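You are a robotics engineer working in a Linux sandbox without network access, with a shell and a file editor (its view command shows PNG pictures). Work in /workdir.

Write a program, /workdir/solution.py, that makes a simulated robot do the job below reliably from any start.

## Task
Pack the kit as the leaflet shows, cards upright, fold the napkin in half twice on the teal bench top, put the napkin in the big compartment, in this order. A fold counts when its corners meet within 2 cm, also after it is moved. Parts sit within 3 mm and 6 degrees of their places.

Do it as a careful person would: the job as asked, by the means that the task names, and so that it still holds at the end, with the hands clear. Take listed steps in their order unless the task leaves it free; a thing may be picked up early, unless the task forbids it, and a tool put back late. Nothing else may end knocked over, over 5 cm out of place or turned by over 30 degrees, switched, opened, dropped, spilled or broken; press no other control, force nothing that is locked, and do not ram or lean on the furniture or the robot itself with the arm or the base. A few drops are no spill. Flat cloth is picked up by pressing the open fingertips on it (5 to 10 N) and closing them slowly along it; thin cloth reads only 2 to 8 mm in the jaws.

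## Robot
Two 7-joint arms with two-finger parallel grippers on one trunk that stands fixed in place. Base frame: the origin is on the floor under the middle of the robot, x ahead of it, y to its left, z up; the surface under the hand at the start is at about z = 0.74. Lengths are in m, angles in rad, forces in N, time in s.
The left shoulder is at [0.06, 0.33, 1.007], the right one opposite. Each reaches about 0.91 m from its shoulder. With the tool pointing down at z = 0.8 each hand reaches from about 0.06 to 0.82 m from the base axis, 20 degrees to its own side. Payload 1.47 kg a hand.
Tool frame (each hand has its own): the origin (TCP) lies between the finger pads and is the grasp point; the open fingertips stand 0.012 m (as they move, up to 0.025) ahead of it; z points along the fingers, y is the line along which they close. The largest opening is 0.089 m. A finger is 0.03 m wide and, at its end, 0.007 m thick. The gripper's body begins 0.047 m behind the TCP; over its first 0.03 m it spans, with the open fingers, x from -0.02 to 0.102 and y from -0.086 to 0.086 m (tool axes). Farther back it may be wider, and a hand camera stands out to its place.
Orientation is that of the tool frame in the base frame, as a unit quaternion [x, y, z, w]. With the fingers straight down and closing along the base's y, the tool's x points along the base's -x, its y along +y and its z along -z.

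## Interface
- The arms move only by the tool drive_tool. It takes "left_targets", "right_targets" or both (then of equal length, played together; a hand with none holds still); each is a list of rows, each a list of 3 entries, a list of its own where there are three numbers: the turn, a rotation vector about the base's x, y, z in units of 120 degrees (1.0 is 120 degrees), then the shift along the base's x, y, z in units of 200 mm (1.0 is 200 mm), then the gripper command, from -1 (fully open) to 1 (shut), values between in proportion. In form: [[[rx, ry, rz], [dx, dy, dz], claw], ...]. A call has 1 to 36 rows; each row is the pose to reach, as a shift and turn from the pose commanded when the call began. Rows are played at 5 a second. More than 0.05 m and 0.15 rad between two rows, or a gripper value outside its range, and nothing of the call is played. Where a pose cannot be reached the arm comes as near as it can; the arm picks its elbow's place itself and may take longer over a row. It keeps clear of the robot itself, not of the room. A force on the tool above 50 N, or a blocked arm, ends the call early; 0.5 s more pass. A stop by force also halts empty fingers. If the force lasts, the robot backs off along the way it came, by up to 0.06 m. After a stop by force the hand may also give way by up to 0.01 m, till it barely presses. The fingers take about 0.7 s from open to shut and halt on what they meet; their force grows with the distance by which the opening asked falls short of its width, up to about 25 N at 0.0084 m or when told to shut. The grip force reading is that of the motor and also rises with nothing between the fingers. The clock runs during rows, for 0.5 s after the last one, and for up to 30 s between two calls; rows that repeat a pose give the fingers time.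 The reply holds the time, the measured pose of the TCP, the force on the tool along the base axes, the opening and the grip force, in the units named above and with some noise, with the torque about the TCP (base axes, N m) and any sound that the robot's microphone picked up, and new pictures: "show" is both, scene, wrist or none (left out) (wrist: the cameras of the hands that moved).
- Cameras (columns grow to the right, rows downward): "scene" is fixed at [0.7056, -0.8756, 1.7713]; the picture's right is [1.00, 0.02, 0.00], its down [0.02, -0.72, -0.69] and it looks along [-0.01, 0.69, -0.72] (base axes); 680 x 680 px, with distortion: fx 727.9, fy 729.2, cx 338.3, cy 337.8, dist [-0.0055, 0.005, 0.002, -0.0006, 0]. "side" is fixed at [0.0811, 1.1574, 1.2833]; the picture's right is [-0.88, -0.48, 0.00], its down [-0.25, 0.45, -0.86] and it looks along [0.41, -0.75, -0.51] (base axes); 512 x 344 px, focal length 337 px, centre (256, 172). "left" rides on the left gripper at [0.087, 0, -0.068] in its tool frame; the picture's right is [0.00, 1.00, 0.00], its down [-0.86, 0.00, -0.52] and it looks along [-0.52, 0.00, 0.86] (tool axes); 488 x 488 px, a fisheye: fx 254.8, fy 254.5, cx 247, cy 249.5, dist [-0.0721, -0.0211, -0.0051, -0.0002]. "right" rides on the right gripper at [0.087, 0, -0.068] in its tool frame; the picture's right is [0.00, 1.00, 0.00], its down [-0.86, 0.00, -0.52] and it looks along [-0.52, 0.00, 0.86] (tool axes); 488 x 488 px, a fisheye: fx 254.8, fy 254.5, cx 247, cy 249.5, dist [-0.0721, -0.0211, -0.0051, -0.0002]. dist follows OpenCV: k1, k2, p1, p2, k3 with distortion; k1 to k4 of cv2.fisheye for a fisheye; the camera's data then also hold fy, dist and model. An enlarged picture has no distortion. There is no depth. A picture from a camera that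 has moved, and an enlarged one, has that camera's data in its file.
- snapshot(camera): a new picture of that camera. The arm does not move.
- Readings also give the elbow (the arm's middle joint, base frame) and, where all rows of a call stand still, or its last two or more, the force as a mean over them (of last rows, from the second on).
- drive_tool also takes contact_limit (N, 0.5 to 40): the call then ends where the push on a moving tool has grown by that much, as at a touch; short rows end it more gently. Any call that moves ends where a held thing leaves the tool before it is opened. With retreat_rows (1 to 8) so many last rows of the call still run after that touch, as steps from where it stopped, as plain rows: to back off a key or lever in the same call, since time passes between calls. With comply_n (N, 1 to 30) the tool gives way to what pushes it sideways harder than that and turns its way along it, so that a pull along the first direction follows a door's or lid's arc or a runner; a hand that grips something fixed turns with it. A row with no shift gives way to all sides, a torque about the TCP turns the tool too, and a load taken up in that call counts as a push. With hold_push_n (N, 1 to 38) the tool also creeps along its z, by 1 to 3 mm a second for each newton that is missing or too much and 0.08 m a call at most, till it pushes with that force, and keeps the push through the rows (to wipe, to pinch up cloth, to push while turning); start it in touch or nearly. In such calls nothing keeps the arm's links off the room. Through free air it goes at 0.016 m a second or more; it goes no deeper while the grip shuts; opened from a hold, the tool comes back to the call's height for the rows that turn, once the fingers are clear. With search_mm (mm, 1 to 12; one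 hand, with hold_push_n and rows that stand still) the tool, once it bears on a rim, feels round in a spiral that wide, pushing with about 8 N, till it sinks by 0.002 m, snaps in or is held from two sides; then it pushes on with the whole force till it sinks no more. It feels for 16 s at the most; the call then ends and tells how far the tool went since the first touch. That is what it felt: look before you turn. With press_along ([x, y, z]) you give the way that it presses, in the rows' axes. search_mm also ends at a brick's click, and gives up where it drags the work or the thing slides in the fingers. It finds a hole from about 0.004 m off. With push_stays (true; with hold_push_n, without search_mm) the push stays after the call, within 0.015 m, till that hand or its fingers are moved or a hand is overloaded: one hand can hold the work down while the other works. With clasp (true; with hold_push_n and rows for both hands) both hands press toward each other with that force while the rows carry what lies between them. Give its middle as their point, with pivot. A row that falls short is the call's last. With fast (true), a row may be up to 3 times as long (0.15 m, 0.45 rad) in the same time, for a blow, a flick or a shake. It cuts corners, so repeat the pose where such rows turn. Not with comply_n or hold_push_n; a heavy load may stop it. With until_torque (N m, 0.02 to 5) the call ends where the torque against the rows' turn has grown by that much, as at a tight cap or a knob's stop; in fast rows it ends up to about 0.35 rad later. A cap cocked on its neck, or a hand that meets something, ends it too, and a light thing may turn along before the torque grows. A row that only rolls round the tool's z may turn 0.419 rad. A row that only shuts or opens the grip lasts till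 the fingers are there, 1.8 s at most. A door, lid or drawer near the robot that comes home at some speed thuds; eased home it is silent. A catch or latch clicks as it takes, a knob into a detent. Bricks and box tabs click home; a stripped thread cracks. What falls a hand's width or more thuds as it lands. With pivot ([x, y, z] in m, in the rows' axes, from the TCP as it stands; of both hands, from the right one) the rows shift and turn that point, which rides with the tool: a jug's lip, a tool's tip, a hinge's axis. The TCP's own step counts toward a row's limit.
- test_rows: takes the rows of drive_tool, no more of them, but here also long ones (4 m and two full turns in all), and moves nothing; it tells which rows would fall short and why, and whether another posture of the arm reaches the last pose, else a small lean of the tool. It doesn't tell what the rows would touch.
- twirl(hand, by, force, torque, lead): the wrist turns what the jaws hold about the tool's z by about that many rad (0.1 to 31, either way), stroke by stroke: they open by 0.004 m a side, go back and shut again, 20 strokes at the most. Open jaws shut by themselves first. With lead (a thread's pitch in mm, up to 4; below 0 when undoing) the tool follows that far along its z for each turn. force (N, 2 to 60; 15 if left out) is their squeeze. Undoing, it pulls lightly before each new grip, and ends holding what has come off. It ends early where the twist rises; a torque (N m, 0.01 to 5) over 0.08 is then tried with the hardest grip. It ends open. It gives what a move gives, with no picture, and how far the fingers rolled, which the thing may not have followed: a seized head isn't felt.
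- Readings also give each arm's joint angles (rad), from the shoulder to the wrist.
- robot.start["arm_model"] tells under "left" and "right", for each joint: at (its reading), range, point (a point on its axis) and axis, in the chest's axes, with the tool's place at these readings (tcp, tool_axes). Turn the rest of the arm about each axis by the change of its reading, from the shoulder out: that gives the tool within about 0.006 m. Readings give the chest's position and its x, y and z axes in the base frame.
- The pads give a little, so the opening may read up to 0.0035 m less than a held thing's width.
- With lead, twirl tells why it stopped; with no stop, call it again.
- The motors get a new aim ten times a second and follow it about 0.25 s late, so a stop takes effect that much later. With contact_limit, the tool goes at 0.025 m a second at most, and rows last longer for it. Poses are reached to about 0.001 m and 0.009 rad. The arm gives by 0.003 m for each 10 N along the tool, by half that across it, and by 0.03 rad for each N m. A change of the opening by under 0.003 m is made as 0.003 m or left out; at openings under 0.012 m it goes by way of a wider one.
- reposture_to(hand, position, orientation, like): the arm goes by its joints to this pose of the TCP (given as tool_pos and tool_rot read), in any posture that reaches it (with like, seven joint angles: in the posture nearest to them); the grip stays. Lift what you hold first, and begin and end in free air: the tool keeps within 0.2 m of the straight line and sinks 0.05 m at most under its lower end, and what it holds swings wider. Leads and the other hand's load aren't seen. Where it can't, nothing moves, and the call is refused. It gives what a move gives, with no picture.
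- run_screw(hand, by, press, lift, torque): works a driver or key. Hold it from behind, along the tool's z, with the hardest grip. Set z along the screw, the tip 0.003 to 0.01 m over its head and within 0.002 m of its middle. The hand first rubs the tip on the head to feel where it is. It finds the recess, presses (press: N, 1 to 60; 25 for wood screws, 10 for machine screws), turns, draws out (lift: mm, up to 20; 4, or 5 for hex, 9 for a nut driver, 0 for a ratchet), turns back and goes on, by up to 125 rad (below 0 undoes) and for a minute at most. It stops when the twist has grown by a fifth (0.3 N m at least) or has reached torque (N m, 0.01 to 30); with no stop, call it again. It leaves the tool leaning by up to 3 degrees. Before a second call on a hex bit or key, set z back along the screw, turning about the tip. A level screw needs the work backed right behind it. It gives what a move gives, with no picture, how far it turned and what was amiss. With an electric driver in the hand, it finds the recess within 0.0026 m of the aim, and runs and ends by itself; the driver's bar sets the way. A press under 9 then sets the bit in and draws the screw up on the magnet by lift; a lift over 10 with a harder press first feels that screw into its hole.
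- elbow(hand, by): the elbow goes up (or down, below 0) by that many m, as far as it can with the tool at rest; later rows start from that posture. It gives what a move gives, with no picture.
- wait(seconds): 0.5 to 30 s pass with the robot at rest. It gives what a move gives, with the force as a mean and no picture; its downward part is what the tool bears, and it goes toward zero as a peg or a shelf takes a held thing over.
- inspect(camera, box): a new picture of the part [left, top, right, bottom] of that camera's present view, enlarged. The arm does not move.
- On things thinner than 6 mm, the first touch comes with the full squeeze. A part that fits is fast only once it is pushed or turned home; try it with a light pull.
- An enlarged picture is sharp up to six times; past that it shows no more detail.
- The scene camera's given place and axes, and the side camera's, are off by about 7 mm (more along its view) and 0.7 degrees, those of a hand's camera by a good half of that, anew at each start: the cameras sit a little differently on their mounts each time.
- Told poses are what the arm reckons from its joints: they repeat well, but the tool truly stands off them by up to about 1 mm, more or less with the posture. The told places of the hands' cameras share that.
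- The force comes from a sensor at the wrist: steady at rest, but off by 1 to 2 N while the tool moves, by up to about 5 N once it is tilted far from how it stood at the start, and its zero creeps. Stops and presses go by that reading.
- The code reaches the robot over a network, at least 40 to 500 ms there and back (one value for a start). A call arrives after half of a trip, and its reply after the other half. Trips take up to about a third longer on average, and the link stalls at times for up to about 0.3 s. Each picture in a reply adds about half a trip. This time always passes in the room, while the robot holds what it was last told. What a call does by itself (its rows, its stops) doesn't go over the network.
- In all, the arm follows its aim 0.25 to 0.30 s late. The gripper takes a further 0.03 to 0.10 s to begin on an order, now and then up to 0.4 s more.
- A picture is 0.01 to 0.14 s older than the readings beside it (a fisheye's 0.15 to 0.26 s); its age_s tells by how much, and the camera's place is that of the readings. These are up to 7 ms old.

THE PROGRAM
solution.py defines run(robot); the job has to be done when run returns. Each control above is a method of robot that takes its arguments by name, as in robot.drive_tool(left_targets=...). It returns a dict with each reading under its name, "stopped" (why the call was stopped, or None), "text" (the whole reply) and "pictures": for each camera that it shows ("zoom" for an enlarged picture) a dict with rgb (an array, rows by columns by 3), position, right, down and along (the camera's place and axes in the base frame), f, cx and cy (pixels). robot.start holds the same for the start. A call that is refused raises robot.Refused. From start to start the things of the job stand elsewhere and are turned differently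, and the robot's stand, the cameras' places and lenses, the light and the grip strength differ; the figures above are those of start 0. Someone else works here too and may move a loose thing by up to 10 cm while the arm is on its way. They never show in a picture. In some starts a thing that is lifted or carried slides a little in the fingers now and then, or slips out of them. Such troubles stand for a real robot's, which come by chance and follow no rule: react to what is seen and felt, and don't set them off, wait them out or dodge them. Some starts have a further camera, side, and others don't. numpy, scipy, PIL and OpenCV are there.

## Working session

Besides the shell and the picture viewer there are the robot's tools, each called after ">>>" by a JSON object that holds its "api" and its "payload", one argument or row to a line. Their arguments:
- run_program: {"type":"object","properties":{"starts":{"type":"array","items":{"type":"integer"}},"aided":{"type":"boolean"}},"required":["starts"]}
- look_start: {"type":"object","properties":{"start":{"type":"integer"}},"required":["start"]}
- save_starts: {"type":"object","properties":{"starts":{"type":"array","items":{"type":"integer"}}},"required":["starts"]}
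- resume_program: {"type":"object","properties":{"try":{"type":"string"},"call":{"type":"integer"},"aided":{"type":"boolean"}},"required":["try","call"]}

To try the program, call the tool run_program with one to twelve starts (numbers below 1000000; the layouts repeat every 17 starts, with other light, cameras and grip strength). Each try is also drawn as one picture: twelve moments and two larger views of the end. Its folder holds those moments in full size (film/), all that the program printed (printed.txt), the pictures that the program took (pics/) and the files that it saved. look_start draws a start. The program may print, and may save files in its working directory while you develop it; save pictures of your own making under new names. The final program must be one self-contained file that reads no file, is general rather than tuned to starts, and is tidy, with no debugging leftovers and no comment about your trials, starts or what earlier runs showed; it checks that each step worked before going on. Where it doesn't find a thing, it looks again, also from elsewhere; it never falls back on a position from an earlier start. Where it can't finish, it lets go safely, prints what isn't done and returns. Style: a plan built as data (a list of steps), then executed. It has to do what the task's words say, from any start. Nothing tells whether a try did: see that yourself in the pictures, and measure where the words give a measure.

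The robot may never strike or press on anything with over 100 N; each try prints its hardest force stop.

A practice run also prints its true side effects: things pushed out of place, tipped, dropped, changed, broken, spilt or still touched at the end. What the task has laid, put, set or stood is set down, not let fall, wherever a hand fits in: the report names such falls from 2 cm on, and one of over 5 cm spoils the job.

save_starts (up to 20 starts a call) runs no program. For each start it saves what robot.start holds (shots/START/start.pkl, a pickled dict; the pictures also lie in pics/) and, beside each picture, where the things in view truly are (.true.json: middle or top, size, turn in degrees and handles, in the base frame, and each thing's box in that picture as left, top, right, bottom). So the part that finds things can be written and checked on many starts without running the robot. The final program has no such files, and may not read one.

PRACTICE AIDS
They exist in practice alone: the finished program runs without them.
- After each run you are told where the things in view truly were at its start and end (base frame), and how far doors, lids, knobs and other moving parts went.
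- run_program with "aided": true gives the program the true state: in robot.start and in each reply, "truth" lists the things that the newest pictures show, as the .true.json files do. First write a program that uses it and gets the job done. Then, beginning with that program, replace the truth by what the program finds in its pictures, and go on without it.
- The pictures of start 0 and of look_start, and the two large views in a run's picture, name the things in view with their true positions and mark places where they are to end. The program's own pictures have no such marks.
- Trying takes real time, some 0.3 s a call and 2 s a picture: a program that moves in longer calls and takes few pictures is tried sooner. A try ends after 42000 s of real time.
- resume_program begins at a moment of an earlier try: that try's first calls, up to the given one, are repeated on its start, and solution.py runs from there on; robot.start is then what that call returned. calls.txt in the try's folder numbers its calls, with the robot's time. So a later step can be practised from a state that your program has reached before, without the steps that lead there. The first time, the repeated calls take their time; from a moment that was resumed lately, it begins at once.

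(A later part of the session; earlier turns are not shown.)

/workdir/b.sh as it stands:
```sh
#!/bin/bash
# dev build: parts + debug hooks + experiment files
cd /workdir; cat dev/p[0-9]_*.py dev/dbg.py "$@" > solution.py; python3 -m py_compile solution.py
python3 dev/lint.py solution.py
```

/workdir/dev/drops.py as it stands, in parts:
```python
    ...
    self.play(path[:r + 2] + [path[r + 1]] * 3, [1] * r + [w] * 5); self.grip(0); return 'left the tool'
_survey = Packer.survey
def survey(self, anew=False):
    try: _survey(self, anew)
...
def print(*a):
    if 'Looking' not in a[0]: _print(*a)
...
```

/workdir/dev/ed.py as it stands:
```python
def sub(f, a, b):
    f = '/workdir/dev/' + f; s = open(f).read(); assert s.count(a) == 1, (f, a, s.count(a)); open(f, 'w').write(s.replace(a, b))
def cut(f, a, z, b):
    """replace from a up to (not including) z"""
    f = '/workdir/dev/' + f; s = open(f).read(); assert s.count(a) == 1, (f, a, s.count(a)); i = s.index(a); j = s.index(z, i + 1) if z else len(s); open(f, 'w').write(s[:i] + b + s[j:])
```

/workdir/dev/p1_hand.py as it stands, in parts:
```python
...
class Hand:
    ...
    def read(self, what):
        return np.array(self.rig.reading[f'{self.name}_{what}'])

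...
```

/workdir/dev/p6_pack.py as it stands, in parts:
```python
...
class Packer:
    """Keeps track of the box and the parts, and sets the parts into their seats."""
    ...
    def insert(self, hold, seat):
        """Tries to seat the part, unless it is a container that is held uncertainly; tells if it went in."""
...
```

```bash
cd /workdir; grep -n -B4 -A5 "left the tool" runs/100_start*/said.txt | sed 's/runs.100_start//; s/.said.txt//' | cut -c1-200; grep -n -A30 "== gift card" runs/100_start136/said.txt | cut -c1-200 | head -14
```

```text
130-69- 46 == mustard jar 336
130-70- 46 mustard jar 0.13 r w30+8 sw-1 t15 r-0 j114,0,23,2 | r w30+4 sw-5 t15 r0 j101,-1,29,6 0.09
130-71- 47  pre None [-1.0,-1.1,0.0] -0.0000 0.97
130-72- 48  grip -0.0004 [-0.0,0.3,-0.2] 0.90
130:73: 48   STOP 1 stopped in row 6 (right hand): the held thing left the tool; the commanded pose is now the measured one play<play<move<travel<carry<insert
130-74- 56 survey [] ['mustard jar']
130-75- 56   TRUE mustard jar [62.7,-155.2,15.0] tilt 90 err [-0.1,1.1,-1.8]
130-76- 56 mustard jar 8.91 r w30+8 sw-85 t-26 r-10 j105,23,37,60 | r w30+4 sw76 t65 r0 j117,54,58,-143 -0.06
130-77- 56  UNWIND right True [52.0,4.0,-66.0,110.0,26.0,70.0,47.0] [-5.0,2.0,-7.0,109.0,22.0,69.0,51.0]
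130-78- 57  pre None [0.9,2.6,1.8] 0.42 0.88
--
134-65- 45 == dill jar 380
134-66- 45 dill jar 4.29 r w30+8 sw-13 t45 r0 j42,-7,19,27 | r w30+4 sw-49 t45 r0 j83,-23,27,84 0.09
134-67- 46  pre None [0.0,0.2,0.0] -0.0000 1.00
134-68- 47  grip -0.0003 [0.1,-0.5,-0.2] 1.00
134:69: 47   STOP 1 stopped in row 4 (right hand): the held thing left the tool; the commanded pose is now the measured one play<play<move<travel<carry<insert
134-70- 55 survey [] ['dill jar']
134-71- 55   TRUE dill jar [291.8,-141.3,15.0] tilt 90 err [-0.3,-0.0,1.7]
134-72- 55 dill jar 18.90 r w66+8 sw-9 t40 r-2 j44,-3,19,14 | r w66+4 sw-29 t-10 r0 j92,3,58,25 -0.05
134-73- 56  pre None [0.6,0.1,0.4] -1.10 0.83
134-74- 56  grip 0.0005 [0.0,0.0,0.0] 1.00
--
136-31- 28 == salt pot 256
136-32- 28 salt pot 1.50 l w40+8 sw29 t30 r0 j58,-10,34,42 | l w40+4 sw-1 t30 r0 j77,0,19,-2 0.14
136-33- 29  pre None [-0.3,-0.0,-0.0] 0.0000 1.00
136-34- 30  grip -0.0004 [0.2,0.2,0.5] 0.91
136:35: 30   STOP 2 stopped in row 3 (left hand): the held thing left the tool; the commanded pose is now the measured one play<play<move<travel<carry<insert
136-36- 32  UNWIND right True [-44.0,4.0,68.0,116.0,-18.0,43.0,34.0] [19.0,1.0,4.0,116.0,-13.0,42.0,31.0]
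136-37- 38 survey [] []
136-38- 38   TRUE salt pot [-74.0,-332.7,29.0] tilt 0 err [0.3,0.4,-0.0]
136-39- 38 salt pot 1.78 l w40+8 sw29 t30 r0 j58,-10,34,43 | l w40+4 sw-1 t30 r0 j77,0,19,-2 0.14
136-40- 39  pre None [-0.6,0.0,-0.0] 0.0000 1.00
--
136-110- 73 == gift card 749
136-111- 73 gift card 1.38 r w3+10 sw-15 t25 r0 j68,-5,32,22 | r w3+10 sw45 t25 r0 j114,21,23,-70 -0.17
136-112- 75  pre None [-0.2,-1.8,-0.0] -0.13 0.87
136-113- 75  grip -0.0002 [-0.0,0.3,-0.0] 1.00
136:114: 75   STOP 1 stopped in row 7 (right hand): the held thing left the tool; the commanded pose is now the measured one play<play<move<travel<carry<insert
136-115- 83 survey [] []
136-116- 83   TRUE gift card [-2.4,-86.1,28.0] tilt 103 err [-228.4,-193.3,-5.0]
136-117- 83 TROUBLE no hand can take the gift card to its seat
136-118- 84 == price ticket 870
136-119- 84 price ticket 12.99 r w48+8 sw0 t45 r-0 j45,0,15,-1 | r w48+4 sw-38 t45 r0 j130,-96,26,134 -0.17
110: 73 == gift card 749
111- 73 gift card 1.38 r w3+10 sw-15 t25 r0 j68,-5,32,22 | r w3+10 sw45 t25 r0 j114,21,23,-70 -0.17
112- 75  pre None [-0.2,-1.8,-0.0] -0.13 0.87
113- 75  grip -0.0002 [-0.0,0.3,-0.0] 1.00
114- 75   STOP 1 stopped in row 7 (right hand): the held thing left the tool; the commanded pose is now the measured one play<play<move<travel<carry<insert
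115- 83 survey [] []
116- 83   TRUE gift card [-2.4,-86.1,28.0] tilt 103 err [-228.4,-193.3,-5.0]
117- 83 TROUBLE no hand can take the gift card to its seat
118- 84 == price ticket 870
119- 84 price ticket 12.99 r w48+8 sw0 t45 r-0 j45,0,15,-1 | r w48+4 sw-38 t45 r0 j130,-96,26,134 -0.17
120- 85  pre None [-0.8,-0.5,-0.0] -0.73 0.86
121- 86  grip 0.00 [0.1,1.5,0.1] 0.95
122- 87  held [-0.3,-0.8,-5.2] [-0.5,-0.8,0.2] 0.95 1.00 1.00
123- 88  box [0.2,-0.7,-0.1,-0.0,0.0,0.9] 1.00 72
```

```bash
cd /workdir && python3 - <<'E'
import sys; sys.path.insert(0,'dev')
from ed import *
sub('drops.py', "_survey = Packer.survey\n", "Hand.travel = travel\n_survey = Packer.survey\n")
E
./b.sh dev/pk.py dev/full.py dev/drops.py; cat dev/show.py | head -30; python3 dev/show.py 100_start136 "73 74 77 81 83 84" 3 460
```

```text
import sys, pickle, glob, cv2, numpy as np
def last_run(k=-1): return sorted(glob.glob('/workdir/runs/*'))[k]
def load(run=None):
    run = run or last_run()
    if not str(run).startswith('/'): run = '/workdir/runs/' + run if '_' in str(run) else glob.glob('/workdir/runs/%03d_*' % int(run))[0]
    return [l for f in sorted(glob.glob(run + '/log*.pkl')) for l in pickle.load(open(f, 'rb'))]
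def mont(ims, cols, out='/tmp/m1.png', size=488, labels=None):
    rows = (len(ims) + cols - 1) // cols
    M = np.zeros((rows * size, cols * size, 3), np.uint8)
    for k, i in enumerate(ims):
        if i.ndim == 2: i = np.dstack([i] * 3)
        s = size / max(i.shape[:2]); i = cv2.resize(np.ascontiguousarray(i.astype(np.uint8)), None, fx=s, fy=s, interpolation=cv2.INTER_AREA if s < 1 else cv2.INTER_CUBIC)[:size, :size].copy()
        if labels: cv2.putText(i, str(labels[k]), (4, 16), 0, 0.55, (255, 0, 255), 2)
        M[k // cols * size:k // cols * size + i.shape[0], k % cols * size:k % cols * size + i.shape[1]] = i
    cv2.imwrite(out, M[..., ::-1])
if __name__ == '__main__':
    L = load(sys.argv[1] if len(sys.argv) > 1 and sys.argv[1] != '-' else None)
    idx = eval(sys.argv[2]) if len(sys.argv) > 2 else range(len(L))
    idx = [i for i in idx if i < len(L)]
    cols = int(sys.argv[3]) if len(sys.argv) > 3 else 4
    size = int(sys.argv[4]) if len(sys.argv) > 4 else 488
    mont([L[i]['rgb'] for i in idx], cols, size=size, labels=[f"{i} {L[i]['tag']}" for i in idx])Traceback (most recent call last):
  File "/workdir/dev/show.py", line 18, in <module>
    idx = eval(sys.argv[2]) if len(sys.argv) > 2 else range(len(L))
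          ~~~~^^^^^^^^^^^^^
  File "<string>", line 1
    73 74 77 81 83 84
       ^^
SyntaxError: invalid syntax
```

View /tmp/m1.png

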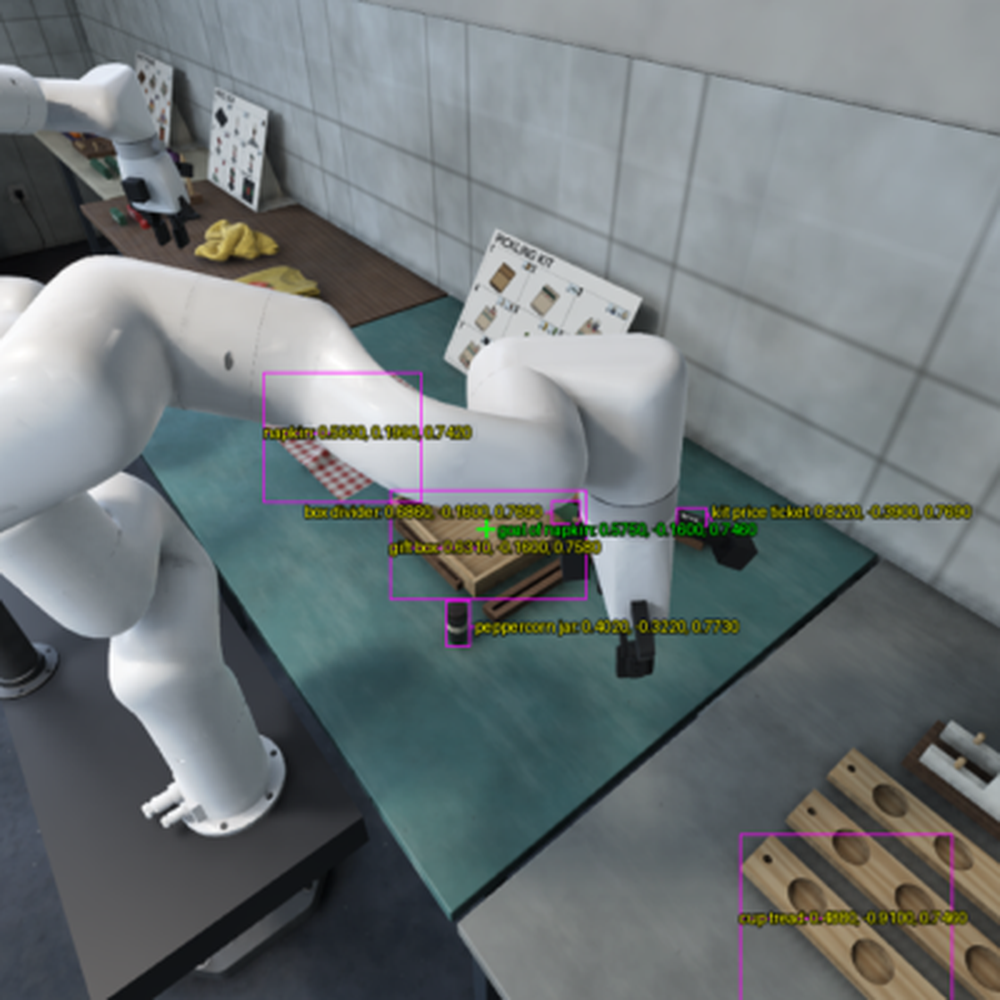

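```bash
cd /workdir && python3 dev/show.py 100_start136 "73,74,77,81,84,85" 3 440
```

```text
(no output)
```

View /tmp/m1.png

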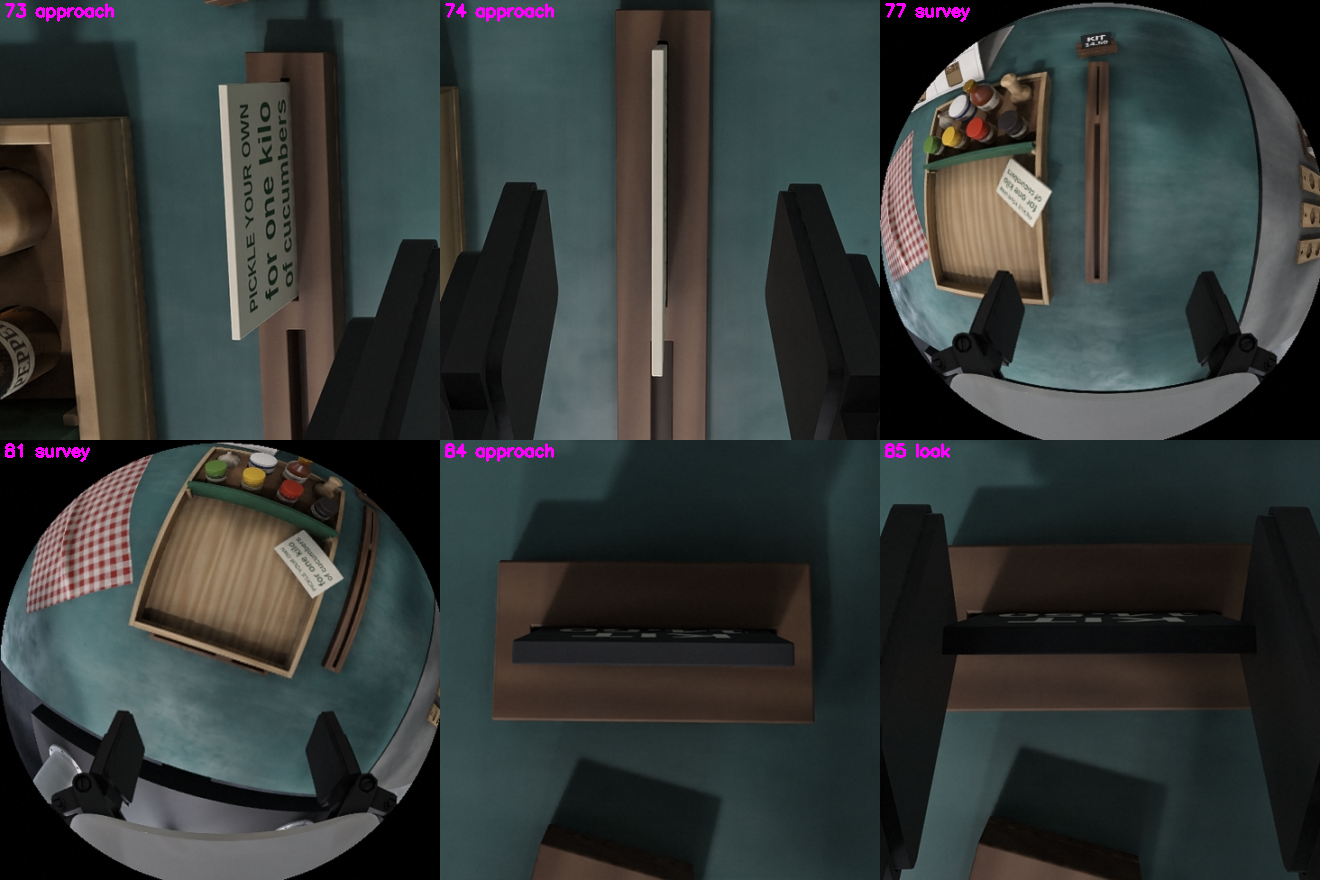

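>>> {"api": "run_program", "payload": {
  "starts": [129,131,132,133,135,1,5,7],
  "aided": true
}}

```text
start 129: the program ran to its end; ended at 2838 s after 1619 calls; force stops 0; side effects: none; picture: runs/101_start129/film.png
truly, at the start (base frame, m): gift box middle [0.581, -0.028, 0.758], turned -92.0 degrees; dill seed jar middle [0.396, -0.299, 0.773], turned -117.0 degrees; mustard seed jar middle [0.856, -0.261, 0.773], turned -14.0 degrees; chilli flake jar middle [0.62, -0.314, 0.773], turned -172.0 degrees; peppercorn jar middle [0.504, -0.462, 0.773], turned 13.0 degrees; garlic bulb middle [0.366, -0.386, 0.766], turned 112.0 degrees; salt pot middle [0.938, -0.289, 0.769], turned 136.0 degrees; vinegar bottle middle [0.519, -0.307, 0.793], turned 26.0 degrees; wooden tamper middle [0.593, -0.395, 0.785], turned 179.0 degrees; box divider middle [0.584, -0.208, 0.767], turned 2.0 degrees; gift card middle [0.754, -0.201, 0.773], turned 2.0 degrees; kit price ticket middle [0.703, -0.38, 0.769], turned -73.0 degrees; napkin middle [0.604, 0.291, 0.742], its own corners [[0.468, 0.461, 0.741], [0.435, 0.157, 0.741], [0.739, 0.117, 0.741], [0.774, 0.43, 0.741]], 92% lying open; teal bench top top [0.613, 0.09, 0.74], turned -90.0 degrees; big compartment top [0.526, -0.025, 0.746], turned -92.0 degrees; divider rack middle [0.639, -0.206, 0.748], turned 2.0 degrees
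truly, at the end (base frame, m): gift box middle [0.582, -0.027, 0.758], turned -92.0 degrees; dill seed jar middle [0.673, 0.049, 0.779], turned -105.0 degrees; mustard seed jar middle [0.671, -0.005, 0.779], turned 121.0 degrees; chilli flake jar middle [0.669, -0.057, 0.779], turned 177.0 degrees; peppercorn jar middle [0.667, -0.11, 0.779], turned -47.0 degrees; garlic bulb middle [0.587, -0.169, 0.756], turned 122.0 degrees; salt pot middle [0.726, -0.006, 0.775], turned 99.0 degrees; vinegar bottle middle [0.724, -0.06, 0.799], turned -93.0 degrees; wooden tamper middle [0.722, -0.113, 0.791], turned 154.0 degrees; box divider middle [0.637, -0.029, 0.769], turned 88.0 degrees; gift card middle [0.378, 0.014, 0.75], turned 87.0 degrees; kit price ticket middle [0.469, -0.173, 0.75], turned -92.0 degrees; napkin middle [0.604, 0.291, 0.742], its own corners [[0.468, 0.461, 0.741], [0.435, 0.157, 0.741], [0.739, 0.117, 0.741], [0.774, 0.43, 0.741]], 92% lying open; teal bench top top [0.613, 0.09, 0.74], turned -90.0 degrees; big compartment top [0.526, -0.025, 0.746], turned -92.0 degrees; cup tread middle [0.488, -0.81, 0.746], turned -90.0 degrees
TROUBLE garlic bulb the garlic bulb cannot be packed
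TROUBLE gift card not found: gift card
TROUBLE price ticket not found: price ticket

start 131: the program ran to its end; ended at 2968 s after 2001 calls; force stops 1, the hardest at 50 N; side effects: none; picture: runs/101_start131/film.png
truly, at the start (base frame, m): gift box middle [0.631, -0.054, 0.758], turned -89.0 degrees; dill seed jar middle [0.807, -0.435, 0.773], turned -137.0 degrees; mustard seed jar middle [0.908, -0.223, 0.773], turned 74.0 degrees; chilli flake jar middle [0.334, -0.267, 0.773], turned 25.0 degrees; peppercorn jar middle [0.466, -0.315, 0.773], turned -101.0 degrees; garlic bulb middle [0.705, -0.31, 0.766], turned 104.0 degrees; salt pot middle [0.536, -0.286, 0.769], turned 152.0 degrees; vinegar bottle middle [0.376, -0.092, 0.793], turned -84.0 degrees; wooden tamper middle [0.669, -0.374, 0.785], turned 114.0 degrees; box divider middle [0.573, -0.215, 0.767], turned 0.0 degrees; gift card middle [0.743, -0.214, 0.773], turned 0.0 degrees; kit price ticket middle [0.845, -0.301, 0.769], turned -64.0 degrees; napkin middle [0.639, 0.336, 0.742], its own corners [[0.456, 0.455, 0.741], [0.521, 0.155, 0.741], [0.823, 0.214, 0.741], [0.756, 0.522, 0.741]], 92% lying open; teal bench top top [0.613, 0.09, 0.74], turned -90.0 degrees; big compartment top [0.575, -0.054, 0.746], turned -89.0 degrees; cup tread middle [0.488, -0.81, 0.746], turned -90.0 degrees
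truly, at the end (base frame, m): gift box middle [0.63, -0.052, 0.758], turned -89.0 degrees; dill seed jar middle [0.716, 0.028, 0.779], turned -97.0 degrees; mustard seed jar middle [0.489, -0.068, 0.761], turned 3.0 degrees; chilli flake jar middle [0.719, -0.077, 0.779], turned 69.0 degrees; peppercorn jar middle [0.582, -0.047, 0.819], turned -179.0 degrees; garlic bulb middle [0.78, -0.018, 0.769], turned 171.0 degrees; salt pot middle [0.585, -0.049, 0.775], turned -63.0 degrees; vinegar bottle middle [0.608, -0.324, 0.758], turned -43.0 degrees; wooden tamper middle [0.506, -0.125, 0.761], turned 153.0 degrees; box divider middle [0.686, -0.051, 0.769], turned 91.0 degrees; gift card middle [0.665, -0.169, 0.782], turned 26.0 degrees; kit price ticket middle [0.457, -0.113, 0.769], turned -89.0 degrees; napkin middle [0.639, 0.336, 0.742], its own corners [[0.456, 0.455, 0.741], [0.521, 0.155, 0.741], [0.823, 0.214, 0.741], [0.756, 0.522, 0.741]], 92% lying open; teal bench top top [0.613, 0.09, 0.74], turned -90.0 degrees; big compartment top [0.574, -0.053, 0.746], turned -89.0 degrees; divider rack middle [0.628, -0.215, 0.748], turned 0.0 degrees
TROUBLE salt pot the salt pot cannot be packed
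TROUBLE vinegar bottle the vinegar bottle cannot be packed
TROUBLE tamper no hand can take the tamper to its seat
TROUBLE mustard jar no hand can take the mustard jar to its seat
TROUBLE peppercorn jar the peppercorn jar cannot be packed
TROUBLE gift card not found: gift card

start 132: the program ran to its end; ended at 4859 s after 2541 calls; force stops 0; side effects: pk corns was dropped, not set down; pk mustard was dropped, not set down; pk dill was dropped, not set down; picture: runs/101_start132/film.png
truly, at the start (base frame, m): gift box middle [0.539, -0.045, 0.758], turned -94.0 degrees; dill seed jar middle [0.846, -0.418, 0.773], turned -64.0 degrees; mustard seed jar middle [0.859, -0.278, 0.773], turned 66.0 degrees; chilli flake jar middle [0.42, -0.447, 0.773], turned 81.0 degrees; peppercorn jar middle [0.653, -0.426, 0.773], turned 119.0 degrees; garlic bulb middle [0.432, -0.336, 0.766], turned 50.0 degrees; salt pot middle [0.341, -0.279, 0.769], turned -44.0 degrees; vinegar bottle middle [0.591, -0.415, 0.793], turned -179.0 degrees; wooden tamper middle [0.747, -0.411, 0.785], turned 158.0 degrees; box divider middle [0.546, -0.238, 0.767], turned 6.0 degrees; gift card middle [0.715, -0.22, 0.773], turned 6.0 degrees; kit price ticket middle [0.669, -0.351, 0.769], turned -52.0 degrees; napkin middle [0.547, 0.282, 0.742], its own corners [[0.361, 0.395, 0.741], [0.434, 0.098, 0.741], [0.734, 0.166, 0.741], [0.658, 0.471, 0.741]], 92% lying open; teal bench top top [0.613, 0.09, 0.74], turned -90.0 degrees; big compartment top [0.483, -0.041, 0.746], turned -94.0 degrees; cup tread middle [0.488, -0.81, 0.746], turned -90.0 degrees
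truly, at the end (base frame, m): gift box middle [0.541, -0.044, 0.758], turned -94.0 degrees; dill seed jar middle [0.633, 0.031, 0.779], turned -118.0 degrees; mustard seed jar middle [0.631, -0.024, 0.779], turned -28.0 degrees; chilli flake jar middle [0.628, -0.074, 0.78], turned 93.0 degrees; peppercorn jar middle [0.627, -0.1, 0.818], turned 95.0 degrees; garlic bulb middle [0.63, -0.122, 0.773], turned 135.0 degrees; salt pot middle [0.688, -0.021, 0.78], turned -2.0 degrees; vinegar bottle middle [0.684, -0.059, 0.799], turned -153.0 degrees; wooden tamper middle [0.68, -0.133, 0.791], turned 168.0 degrees; box divider middle [0.595, -0.047, 0.769], turned 86.0 degrees; gift card middle [0.371, 0.003, 0.773], turned 86.0 degrees; kit price ticket middle [0.549, -0.297, 0.742], turned -54.0 degrees; napkin middle [0.547, 0.282, 0.742], its own corners [[0.361, 0.395, 0.741], [0.434, 0.098, 0.741], [0.734, 0.166, 0.741], [0.658, 0.471, 0.741]], 92% lying open; teal bench top top [0.613, 0.09, 0.74], turned -90.0 degrees; big compartment top [0.485, -0.041, 0.746], turned -94.0 degrees; cup tread middle [0.488, -0.81, 0.746], turned -90.0 degrees
TROUBLE garlic bulb the garlic bulb cannot be packed
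TROUBLE salt pot the salt pot cannot be packed
TROUBLE vinegar bottle not found: vinegar bottle
TROUBLE peppercorn jar the box is not to be made out
TROUBLE price ticket the price ticket cannot be packed

start 133: the program ran to its end; ended at 2893 s after 1754 calls; force stops 0; side effects: none; picture: runs/101_start133/film.png
truly, at the start (base frame, m): gift box middle [0.596, -0.058, 0.758], turned -92.0 degrees; dill seed jar middle [0.568, -0.393, 0.773], turned 87.0 degrees; mustard seed jar middle [0.349, -0.262, 0.773], turned 153.0 degrees; chilli flake jar middle [0.718, -0.356, 0.773], turned -125.0 degrees; peppercorn jar middle [0.459, -0.272, 0.773], turned 100.0 degrees; garlic bulb middle [0.634, -0.376, 0.766], turned -5.0 degrees; salt pot middle [0.63, -0.299, 0.769], turned -148.0 degrees; vinegar bottle middle [0.804, -0.395, 0.793], turned -172.0 degrees; wooden tamper middle [0.383, -0.347, 0.785], turned -41.0 degrees; box divider middle [0.573, -0.215, 0.767], turned 0.0 degrees; gift card middle [0.743, -0.214, 0.773], turned 0.0 degrees; kit price ticket middle [0.859, -0.208, 0.769], turned -95.0 degrees; napkin middle [0.635, 0.311, 0.742], its own corners [[0.459, 0.44, 0.741], [0.507, 0.137, 0.741], [0.812, 0.179, 0.741], [0.762, 0.49, 0.741]], 93% lying open; teal bench top top [0.613, 0.09, 0.74], turned -90.0 degrees; big compartment top [0.54, -0.056, 0.746], turned -92.0 degrees; divider rack middle [0.628, -0.215, 0.748], turned 0.0 degrees
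truly, at the end (base frame, m): gift box middle [0.596, -0.058, 0.758], turned -92.0 degrees; dill seed jar middle [0.678, -0.023, 0.795], turned 141.0 degrees; mustard seed jar middle [0.522, -0.064, 0.779], turned 1.0 degrees; chilli flake jar middle [0.683, -0.101, 0.777], turned -122.0 degrees; peppercorn jar middle [0.61, 0.037, 0.761], turned 86.0 degrees; garlic bulb middle [0.744, 0.018, 0.772], turned -27.0 degrees; salt pot middle [0.747, -0.028, 0.777], turned -154.0 degrees; vinegar bottle middle [0.738, -0.089, 0.799], turned -124.0 degrees; wooden tamper middle [0.737, -0.143, 0.791], turned -120.0 degrees; box divider middle [0.652, -0.06, 0.769], turned 88.0 degrees; gift card middle [0.558, -0.09, 0.747], turned 46.0 degrees; kit price ticket middle [0.42, -0.11, 0.769], turned -92.0 degrees; napkin middle [0.635, 0.311, 0.742], its own corners [[0.459, 0.44, 0.741], [0.507, 0.137, 0.741], [0.812, 0.179, 0.741], [0.762, 0.49, 0.741]], 93% lying open; teal bench top top [0.613, 0.09, 0.74], turned -90.0 degrees; big compartment top [0.54, -0.056, 0.746], turned -92.0 degrees; divider rack middle [0.628, -0.214, 0.748], turned 0.0 degrees
TROUBLE salt pot the salt pot cannot be packed
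TROUBLE mustard jar the mustard jar cannot be packed
TROUBLE chilli jar no hand can take the chilli jar to its seat
TROUBLE gift card not found: gift card

start 135: the program ran to its end; ended at 2473 s after 1461 calls; force stops 0; side effects: none; picture: runs/101_start135/film.png
truly, at the start (base frame, m): gift box middle [0.621, -0.134, 0.758], turned -94.0 degrees; dill seed jar middle [0.443, -0.386, 0.773], turned 58.0 degrees; mustard seed jar middle [0.481, -0.544, 0.773], turned 55.0 degrees; chilli flake jar middle [0.851, -0.415, 0.773], turned 173.0 degrees; peppercorn jar middle [0.49, -0.447, 0.773], turned 52.0 degrees; garlic bulb middle [0.681, -0.391, 0.766], turned 88.0 degrees; salt pot middle [0.313, -0.372, 0.769], turned 44.0 degrees; vinegar bottle middle [0.824, -0.316, 0.793], turned -100.0 degrees; wooden tamper middle [0.642, -0.473, 0.785], turned 61.0 degrees; box divider middle [0.528, -0.31, 0.767], turned 1.0 degrees; gift card middle [0.698, -0.305, 0.773], turned 1.0 degrees; kit price ticket middle [0.743, -0.399, 0.769], turned -82.0 degrees; napkin middle [0.617, 0.219, 0.742], its own corners [[0.451, 0.359, 0.741], [0.478, 0.054, 0.741], [0.784, 0.075, 0.741], [0.756, 0.389, 0.741]], 93% lying open; teal bench top top [0.613, -0.01, 0.74], turned -90.0 degrees; big compartment top [0.565, -0.13, 0.746], turned -94.0 degrees; divider rack middle [0.583, -0.308, 0.748], turned 1.0 degrees
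truly, at the end (base frame, m): gift box middle [0.621, -0.134, 0.758], turned -94.0 degrees; dill seed jar middle [0.633, -0.161, 0.779], turned 72.0 degrees; mustard seed jar middle [0.707, -0.127, 0.777], turned 119.0 degrees; chilli flake jar middle [0.608, -0.118, 0.761], turned 169.0 degrees; peppercorn jar middle [0.643, -0.045, 0.761], turned -103.0 degrees; garlic bulb middle [0.72, -0.274, 0.779], turned 109.0 degrees; salt pot middle [0.524, -0.199, 0.766], turned 3.0 degrees; vinegar bottle middle [0.568, -0.125, 0.764], turned -179.0 degrees; wooden tamper middle [0.663, -0.13, 0.791], turned 66.0 degrees; box divider middle [0.676, -0.137, 0.769], turned 86.0 degrees; gift card middle [0.599, -0.214, 0.765], turned 14.0 degrees; kit price ticket middle [0.598, -0.311, 0.758], turned -91.0 degrees; napkin middle [0.617, 0.219, 0.742], its own corners [[0.451, 0.359, 0.741], [0.478, 0.054, 0.741], [0.784, 0.075, 0.741], [0.756, 0.389, 0.741]], 93% lying open; teal bench top top [0.613, -0.01, 0.74], turned -90.0 degrees; big compartment top [0.565, -0.13, 0.746], turned -94.0 degrees; cup tread middle [0.488, -0.91, 0.746], turned -90.0 degrees
TROUBLE garlic bulb no hand can take the garlic bulb to its seat
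TROUBLE salt pot not found: salt pot
TROUBLE vinegar bottle the vinegar bottle cannot be packed
TROUBLE tamper not found: tamper
TROUBLE chilli jar the chilli jar cannot be packed
TROUBLE peppercorn jar no hand can take the peppercorn jar to its seat
TROUBLE gift card not found: gift card
TROUBLE price ticket not found: price ticket

start 1: the program ran to its end; ended at 308 s after 191 calls; force stops 0; side effects: none; picture: runs/101_start1/film.png
truly, at the start (base frame, m): gift box middle [0.61, -0.001, 0.758], turned -91.0 degrees; dill seed jar middle [0.83, -0.345, 0.773], turned 126.0 degrees; mustard seed jar middle [0.333, -0.166, 0.773], turned 85.0 degrees; chilli flake jar middle [0.607, -0.228, 0.773], turned -103.0 degrees; peppercorn jar middle [0.505, -0.236, 0.773], turned 97.0 degrees; garlic bulb middle [0.425, -0.362, 0.766], turned -34.0 degrees; salt pot middle [0.545, -0.326, 0.769], turned -143.0 degrees; vinegar bottle middle [0.655, -0.311, 0.793], turned 87.0 degrees; wooden tamper middle [0.759, -0.345, 0.785], turned -44.0 degrees; box divider middle [0.639, -0.154, 0.767], turned 0.0 degrees; gift card middle [0.809, -0.154, 0.773], turned 0.0 degrees; kit price ticket middle [0.71, -0.23, 0.769], turned -117.0 degrees; napkin middle [0.607, 0.375, 0.742], its own corners [[0.41, 0.469, 0.741], [0.513, 0.181, 0.741], [0.805, 0.278, 0.741], [0.699, 0.575, 0.741]], 92% lying open; teal bench top top [0.613, 0.14, 0.74], turned -90.0 degrees; big compartment top [0.554, -0.001, 0.746], turned -91.0 degrees; cup tread middle [0.488, -0.76, 0.746], turned -90.0 degrees
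truly, at the end (base frame, m): gift box middle [0.61, -0.001, 0.758], turned -91.0 degrees; dill seed jar middle [0.83, -0.345, 0.773], turned 126.0 degrees; mustard seed jar middle [0.333, -0.166, 0.773], turned 85.0 degrees; chilli flake jar middle [0.607, -0.228, 0.773], turned -103.0 degrees; peppercorn jar middle [0.505, -0.236, 0.773], turned 97.0 degrees; garlic bulb middle [0.478, -0.288, 0.766], turned -18.0 degrees; salt pot middle [0.545, -0.326, 0.769], turned -143.0 degrees; vinegar bottle middle [0.655, -0.311, 0.793], turned 87.0 degrees; wooden tamper middle [0.759, -0.345, 0.785], turned -44.0 degrees; box divider middle [0.666, -0.002, 0.769], turned 89.0 degrees; gift card middle [0.809, -0.155, 0.773], turned 0.0 degrees; kit price ticket middle [0.71, -0.23, 0.769], turned -117.0 degrees; napkin middle [0.607, 0.375, 0.742], its own corners [[0.41, 0.469, 0.741], [0.513, 0.181, 0.741], [0.805, 0.278, 0.741], [0.699, 0.575, 0.741]], 92% lying open; teal bench top top [0.613, 0.14, 0.74], turned -90.0 degrees; big compartment top [0.554, -0.001, 0.746], turned -91.0 degrees; cup tread middle [0.488, -0.76, 0.746], turned -90.0 degrees
TROUBLE garlic bulb not found: price ticket

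start 5: the program ran to its end; ended at 2090 s after 1299 calls; force stops 0; side effects: none; picture: runs/101_start5/film.png
truly, at the start (base frame, m): gift box middle [0.574, -0.039, 0.758], turned -84.0 degrees; dill seed jar middle [0.405, -0.261, 0.773], turned 38.0 degrees; mustard seed jar middle [0.468, -0.295, 0.773], turned 16.0 degrees; chilli flake jar middle [0.883, -0.318, 0.773], turned -31.0 degrees; peppercorn jar middle [0.678, -0.428, 0.773], turned 133.0 degrees; garlic bulb middle [0.609, -0.289, 0.766], turned -140.0 degrees; salt pot middle [0.714, -0.364, 0.769], turned -67.0 degrees; vinegar bottle middle [0.514, -0.371, 0.793], turned 132.0 degrees; wooden tamper middle [0.534, -0.297, 0.785], turned -97.0 degrees; box divider middle [0.569, -0.213, 0.767], turned 2.0 degrees; gift card middle [0.739, -0.208, 0.773], turned 2.0 degrees; kit price ticket middle [0.818, -0.291, 0.769], turned -69.0 degrees; napkin middle [0.607, 0.343, 0.742], its own corners [[0.428, 0.467, 0.741], [0.483, 0.167, 0.741], [0.787, 0.216, 0.741], [0.729, 0.525, 0.741]], 92% lying open; teal bench top top [0.613, 0.09, 0.74], turned -90.0 degrees; big compartment top [0.518, -0.044, 0.746], turned -84.0 degrees; divider rack middle [0.624, -0.212, 0.748], turned 2.0 degrees
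truly, at the end (base frame, m): gift box middle [0.574, -0.038, 0.758], turned -84.0 degrees; dill seed jar middle [0.653, 0.05, 0.779], turned 68.0 degrees; mustard seed jar middle [0.68, -0.075, 0.777], turned 48.0 degrees; chilli flake jar middle [0.769, -0.157, 0.755], turned 138.0 degrees; peppercorn jar middle [0.67, -0.108, 0.779], turned 152.0 degrees; garlic bulb middle [0.71, 0.056, 0.772], turned -153.0 degrees; salt pot middle [0.722, -0.049, 0.782], turned -33.0 degrees; vinegar bottle middle [0.508, -0.054, 0.764], turned 125.0 degrees; wooden tamper middle [0.466, 0.015, 0.761], turned -141.0 degrees; box divider middle [0.628, -0.032, 0.769], turned 96.0 degrees; gift card middle [0.724, -0.17, 0.773], turned -8.0 degrees; kit price ticket middle [0.616, -0.324, 0.742], turned -42.0 degrees; napkin middle [0.607, 0.343, 0.742], its own corners [[0.428, 0.467, 0.741], [0.483, 0.167, 0.741], [0.787, 0.216, 0.741], [0.729, 0.525, 0.741]], 92% lying open; teal bench top top [0.613, 0.09, 0.74], turned -90.0 degrees; big compartment top [0.518, -0.044, 0.746], turned -84.0 degrees; cup tread middle [0.488, -0.81, 0.746], turned -90.0 degrees
TROUBLE vinegar bottle the vinegar bottle cannot be packed
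TROUBLE tamper the tamper cannot be packed
TROUBLE chilli jar no hand can take the chilli jar to its seat
TROUBLE gift card no hand can take the gift card to its seat
TROUBLE price ticket the price ticket cannot be packed

start 7: the program ran to its end; ended at 1901 s after 1148 calls; force stops 0; side effects: none; picture: runs/101_start7/film.png
truly, at the start (base frame, m): gift box middle [0.615, -0.036, 0.758], turned -93.0 degrees; dill seed jar middle [0.425, -0.27, 0.773], turned 75.0 degrees; mustard seed jar middle [0.622, -0.28, 0.773], turned -47.0 degrees; chilli flake jar middle [0.569, -0.386, 0.773], turned -154.0 degrees; peppercorn jar middle [0.343, -0.272, 0.773], turned -38.0 degrees; garlic bulb middle [0.344, -0.366, 0.766], turned 99.0 degrees; salt pot middle [0.73, -0.449, 0.769], turned -83.0 degrees; vinegar bottle middle [0.682, -0.278, 0.793], turned -2.0 degrees; wooden tamper middle [0.843, -0.338, 0.785], turned 63.0 degrees; box divider middle [0.632, -0.208, 0.767], turned -4.0 degrees; gift card middle [0.802, -0.219, 0.773], turned -4.0 degrees; kit price ticket middle [0.739, -0.362, 0.769], turned -92.0 degrees; napkin middle [0.626, 0.312, 0.742], its own corners [[0.454, 0.445, 0.741], [0.493, 0.142, 0.741], [0.799, 0.175, 0.741], [0.758, 0.488, 0.741]], 93% lying open; teal bench top top [0.613, 0.09, 0.74], turned -90.0 degrees; big compartment top [0.559, -0.033, 0.746], turned -93.0 degrees; cup tread middle [0.488, -0.81, 0.746], turned -90.0 degrees
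truly, at the end (base frame, m): gift box middle [0.615, -0.036, 0.758], turned -93.0 degrees; dill seed jar middle [0.733, 0.0, 0.777], turned 98.0 degrees; mustard seed jar middle [0.56, -0.031, 0.779], turned 145.0 degrees; chilli flake jar middle [0.703, -0.199, 0.771], turned 161.0 degrees; peppercorn jar middle [0.648, -0.104, 0.761], turned -6.0 degrees; garlic bulb middle [0.764, 0.036, 0.772], turned 166.0 degrees; salt pot middle [0.763, -0.134, 0.784], turned -31.0 degrees; vinegar bottle middle [0.723, -0.094, 0.78], turned 112.0 degrees; wooden tamper middle [0.581, -0.07, 0.761], turned -107.0 degrees; box divider middle [0.67, -0.039, 0.769], turned 87.0 degrees; gift card middle [0.508, -0.064, 0.747], turned 46.0 degrees; kit price ticket middle [0.411, -0.082, 0.75], turned -93.0 degrees; napkin middle [0.626, 0.312, 0.742], its own corners [[0.454, 0.445, 0.741], [0.493, 0.142, 0.741], [0.799, 0.175, 0.741], [0.758, 0.488, 0.741]], 93% lying open; teal bench top top [0.613, 0.09, 0.74], turned -90.0 degrees; big compartment top [0.559, -0.033, 0.746], turned -93.0 degrees; cup tread middle [0.488, -0.81, 0.746], turned -90.0 degrees
TROUBLE tamper not found: tamper
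TROUBLE mustard jar the mustard jar cannot be packed
TROUBLE gift card not found: gift card
TROUBLE price ticket not found: price ticket
```

```bash
cd /workdir; cat > dev/dsum.py <<'E'
import sys, glob, re
for d in sorted(glob.glob(f'/workdir/runs/{sys.argv[1]}_start*')):
    print(d.split('/')[-1])
    for blk in open(d + '/said.txt').read().split('== ')[2:]:
        L = blk.split('\n'); name = L[0].split()[0][:4]
        drop = [re.search(r'DROP (\d+) (\d+)', l).groups() for l in L if 'DROP' in l]
        tr = [re.search(r'(\[.*?\]) tilt (\d+) err (\[.*\])', l) for l in L if 'TRUE ' + ' '.join(L[0].split()[:-1]) in l]
        f = lambda m: f"{[round(v) for v in eval(m[1])]} t{m[2]} e{round(sum(v*v for v in eval(m[3]))**.5)}".replace(', ', ',') if m else '?'
        print(' ', name, '/'.join(drop[0]) if drop else '-', f(tr[0]) if tr else 'seat', 'sv', len(tr), 'ng', blk.count('NO GRIP'), 'FAIL' if 'TROUBLE' in blk else 'ok', end=' |')
    print()
E
python3 dev/dsum.py 101
```

```text
101_start1
  garl 6/23 [-128,-288,26] t0 e0 sv 1 ng 0 FAIL |
101_start129
  garl 11/23 [12,-141,16] t107 e14 sv 9 ng 0 FAIL |  salt 5/17 [335,-200,29] t0 e0 sv 1 ng 0 ok |  vine 6/15 [-21,-282,18] t90 e1 sv 1 ng 0 ok |  tamp 3/16 [108,-396,15] t96 e1 sv 1 ng 1 ok |  dill 12/19 [-20,-69,39] t0 e1 sv 1 ng 0 ok |  must 10/16 [228,-55,15] t90 e0 sv 1 ng 0 ok |  chil 3/13 [56,-320,15] t90 e1 sv 1 ng 0 ok |  pepp 5/18 [-112,-363,15] t90 e1 sv 1 ng 0 ok |  gift 17/18 [-204,32,10] t107 e39 sv 1 ng 0 FAIL |  pric 13/18 [-105,-150,10] t90 e116 sv 1 ng 0 FAIL |
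101_start131
  garl 13/15 seat sv 0 ng 0 ok |  salt 4/16 [-54,-238,20] t90 e1 sv 1 ng 0 FAIL |  vine 4/16 [-249,22,18] t90 e2 sv 1 ng 8 FAIL |  tamp 5/13 [115,-311,15] t96 e1 sv 4 ng 0 FAIL |  dill 2/21 [172,-386,33] t0 e2 sv 1 ng 0 ok |  must 7/13 [254,-34,15] t90 e2 sv 2 ng 0 FAIL |  chil 4/18 [-251,-188,33] t0 e2 sv 1 ng 0 ok |  pepp 5/15 [-21,-209,15] t90 e1 sv 9 ng 0 FAIL |  gift 5/16 [33,-118,42] t52 e258 sv 1 ng 0 FAIL |  pric 19/18 seat sv 0 ng 0 ok |
101_start132
  garl 13/19 [96,-70,33] t98 e18 sv 10 ng 0 FAIL |  salt 19/18 [146,33,41] t16 e13 sv 5 ng 3 FAIL |  vine 14/15 [146,-5,59] t37 e22 sv 1 ng 0 FAIL |  tamp 6/13 [188,-208,45] t0 e0 sv 1 ng 0 ok |  dill 5/22 [314,-387,15] t90 e1 sv 1 ng 0 ok |  must 4/16 [352,-149,15] t90 e1 sv 1 ng 0 ok |  chil 10/19 [-7,-233,33] t0 e1 sv 1 ng 0 ok |  pepp 6/16 [94,-357,15] t90 e1 sv 1 ng 0 FAIL |  gift 3/18 [183,-162,33] t3 e1 sv 1 ng 0 ok |  pric 5/16 [24,-251,2] t90 e154 sv 10 ng 0 FAIL |
101_start133
  garl 7/17 [75,-195,26] t0 e1 sv 1 ng 0 ok |  salt 12/13 [151,36,38] t56 e6 sv 10 ng 0 FAIL |  vine 3/15 [291,-319,18] t90 e1 sv 1 ng 0 ok |  tamp 6/19 [-229,-242,15] t96 e1 sv 1 ng 0 ok |  dill 17/19 seat sv 0 ng 0 ok |  must 9/17 [-87,-58,21] t90 e2 sv 1 ng 0 FAIL |  chil 14/14 [88,-40,37] t70 e1 sv 1 ng 0 FAIL |  pepp 12/14 seat sv 0 ng 0 ok |  gift 11/18 [-37,-33,7] t90 e155 sv 1 ng 0 FAIL |  pric 2/20 [270,-140,29] t4 e2 sv 1 ng 0 ok |
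101_start135
  garl 7/15 [108,-136,40] t19 e21 sv 1 ng 0 FAIL |  salt 11/20 [-63,-116,65] t0 e254 sv 1 ng 0 FAIL |  vine 2/8 [213,-237,18] t90 e2 sv 1 ng 8 FAIL |  tamp 4/13 [-10,-420,15] t96 e1 sv 4 ng 0 FAIL |  dill 13/18 seat sv 0 ng 0 ok |  must 21/21 seat sv 0 ng 0 ok |  chil 7/13 [194,-200,15] t90 e1 sv 5 ng 1 FAIL |  pepp 5/15 [-116,-261,15] t90 e2 sv 2 ng 0 FAIL |  gift 8/16 [-16,-82,25] t66 e196 sv 1 ng 0 FAIL |  pric 5/16 [-11,-179,18] t90 e121 sv 2 ng 0 FAIL |
101_start5
  garl 17/17 seat sv 0 ng 0 ok |  salt 15/17 seat sv 0 ng 0 ok |  vine 2/18 [-28,-361,18] t90 e1 sv 2 ng 0 FAIL |  tamp 1/12 [12,-269,15] t96 e1 sv 5 ng 0 FAIL |  dill 16/16 seat sv 0 ng 0 ok |  must 13/15 seat sv 0 ng 0 ok |  chil 8/15 [182,-136,15] t90 e1 sv 1 ng 0 FAIL |  pepp 5/15 [72,-340,33] t0 e1 sv 1 ng 0 ok |  gift 4/19 [137,-146,33] t50 e266 sv 1 ng 0 FAIL |  pric 7/18 [15,-288,2] t90 e206 sv 1 ng 9 FAIL |
101_start7
  garl 23/23 seat sv 0 ng 0 ok |  salt 15/19 seat sv 0 ng 0 ok |  vine 4/11 [101,-275,18] t90 e1 sv 1 ng 0 ok |  tamp 8/12 [318,-376,15] t96 e1 sv 2 ng 0 FAIL |  dill 17/19 seat sv 0 ng 0 ok |  must 14/13 [3,-75,21] t90 e0 sv 2 ng 0 FAIL |  chil 11/15 seat sv 0 ng 0 ok |  pepp 14/17 seat sv 0 ng 0 ok |  gift 14/19 [-105,-33,7] t90 e100 sv 1 ng 0 FAIL |  pric 18/18 [-201,-56,10] t110 e34 sv 1 ng 0 FAIL |
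```

```bash
cd /workdir && cat > dev/blk.py <<'E'
import sys, re
n = int(sys.argv[3]) if len(sys.argv) > 3 else 16
for blk in open(f'/workdir/runs/{sys.argv[1]}/said.txt').read().split('== ')[1:]:
    if sys.argv[2] in blk.split('\n')[0]:
        L = [re.sub(r' +', ' ', re.sub(r'stopped in row \d+ \(\w+ hand\): the force on the tool changed.*?(?= \d\.\d+$)', 'TOUCH', l)) for l in blk.split('\n') if not ('STOP' in l and 'changed by' in l) and 'UNWIND' not in l]
        print('\n'.join(l[:150] for l in L[:n]))
E
python3 dev/blk.py 101_start131 salt 26 | tail -21; python3 dev/blk.py 101_start131 vine 22 | tail -17;  python3 dev/blk.py 101_start5 vine 26 | tail -21
```

```text
 34 survey [] ['salt pot']
 34 TRUE salt pot [-54.1,-237.5,20.0] tilt 90 err [0.8,0.0,-0.2]
 34 salt pot 3.95 r w40+8 sw-79 t-25 r-10 j119,30,36,47 | r w40+4 sw54 t65 r0 j117,73,35,-144 -0.06
 35 pre None [-0.2,-0.1,-0.5] 0.32 0.97
 35 grip -0.0001 [0.0,0.0,0.0] 1.00
 35 salt pot 0.32 r w40+8 sw-27 t20 r0 j118,-12,18,41 | r w40+4 sw-2 t20 r0 j57,-1,41,3 0.14
 36 pre None [-1.0,0.6,-0.0] 0.0000 0.99
 37 grip -0.0004 [0.8,0.1,-0.2] 0.99
 38 held [-0.0,-0.0,-0.1] [0.3,-0.4,0.1] 0.99 0.99 0.99
 39 box [-0.9,0.7,-0.3,0.1,-0.0,4.0] 0.98 125
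 39 true-believed [0.8,0.2,-0.1] tilt 0
 39 lower 0 [39.0,38.9,38.9,38.9,38.7] [0.1,0.0]
 40 held [0.0,0.0,0.3] [-0.0,-0.3,0.0] 0.99 1.00 1.00
 41 box [-0.4,-0.1,-0.3,0.0,-0.0,-0.5] 0.97 105
 41 true-believed [0.3,-0.1,-0.1] tilt 1
 41 lower 0 [39.0,38.9,38.9,38.9,38.9] [-0.1,-0.0]
 41 salt pot 0.31 r w40+8 sw-27 t20 r-0 j118,-12,18,41 | r w40+4 sw-2 t20 r0 j58,-1,41,3 0.14
 42 pre None [-1.0,0.4,0.0] -0.0000 0.99
 43 grip -0.0004 [0.7,0.4,-0.1] 0.98
 44 held [-0.0,-0.0,-0.1] [0.4,-0.4,0.1] 0.98 0.99 0.99
 45 box [0.2,0.3,-0.4,0.0,-0.0,0.7] 0.98 124
 94 survey [] ['vinegar bottle']
 94 TRUE vinegar bottle [-249.2,22.3,18.0] tilt 90 err [2.0,-0.2,1.3]
 94 vinegar bottle 3.31 r w36+8 sw-75 t60 r10 j111,-38,72,135 | r w36+4 sw42 t-30 r0 j56,-11,91,-35 -0.06
 95 pre None [-1.1,0.9,-1.1] -1.18 0.70
 95 grip -0.0005 [0.0,-0.0,0.0] 1.00
 95 STOP 31 None play<play<move<move<set_down<advance
 95 vinegar bottle 0.01 r w18+8 sw3 t20 r0 j120,2,22,-4 | r w18+4 sw1 t20 r0 j66,0,43,-2 0.14
 96 pre None [-0.0,1.5,0.0] -0.0000 0.56
 96 NO GRIP TOUCH 0.03
 96 vinegar bottle 0.01 r w18+8 sw3 t20 r0 j120,2,22,-4 | r w18+4 sw1 t20 r0 j66,0,43,-2 0.14
 97 pre None [0.2,0.1,0.0] -0.0000 0.59
 97 NO GRIP TOUCH 0.03
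 97 vinegar bottle 0.01 r w18+8 sw3 t20 r0 j120,2,22,-4 | r w18+4 sw1 t20 r0 j66,0,43,-2 0.14
 98 pre None [-0.2,0.0,0.0] -0.0000 0.59
 98 NO GRIP TOUCH 0.03
 98 vinegar bottle 0.01 r w18+8 sw3 t20 r0 j120,2,22,-4 | r w18+4 sw1 t20 r0 j66,0,43,-2 0.14
 99 pre None [0.2,0.0,0.0] -0.0000 0.60
 37 survey [] ['vinegar bottle']
 37 TRUE vinegar bottle [-28.0,-361.0,18.0] tilt 90 err [0.5,0.5,1.0]
 37 vinegar bottle 11.05 r w36+29 sw-37 t-16 r0 j99,7,59,29 | r w36+4 sw-78 t75 r0 j104,-48,64,138 -0.06
 38 pre None [-1.2,1.0,-0.1] -0.54 0.85
 38 grip -0.0008 [0.0,0.0,0.0] 1.00
 38 vinegar bottle 0.02 r w18+8 sw4 t20 r0 j130,3,19,-6 | r w18+4 sw3 t20 r0 j83,1,36,-3 0.14
 39 pre None [1.0,0.8,0.0] -0.0000 0.89
 40 grip 0.0008 [0.4,0.0,0.0] 0.90
 41 held [-0.1,-0.0,-0.2] [-0.2,-0.7,-0.1] 0.90 0.74 0.74
 42 box [-0.2,-0.1,-0.8,-0.0,-0.0,1.0] 0.92 127
 42 true-believed [-0.5,0.5,0.4] tilt 0
 42 lower 0 [73.4,73.1,73.5,73.4,73.4] [0.2,0.2]
 42 STOP 25 None play<play<move<move<lower<insert
 43 held [-6.9,-2.3,9.7] [1.2,-91.1,0.5] 0.90 0.27 0.64
 44 box [-0.0,-0.0,-0.8,-0.0,-0.0,0.3] 0.91 125
 44 true-believed [-1.7,0.3,-3.4] tilt 2
 44 lower 0 [77.4,77.5,77.2,77.5,77.6] [0.5,0.3]
 44 STOP 2 stopped in row 5 (right hand): the arm was blocked; the commanded pose is now the measured one play<play<move<move<lower<insert
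 44 vinegar bottle 0.02 r w18+8 sw4 t20 r0 j129,3,19,-6 | r w18+4 sw3 t20 r0 j83,1,36,-4 0.14
 45 pre None [-4.1,-3.6,0.0] -0.0000 0.87
 45 vinegar bottle 0.02 r w18+8 sw4 t20 r0 j131,3,19,-7 | r w18+4 sw3 t20 r0 j83,1,36,-4 0.14
```

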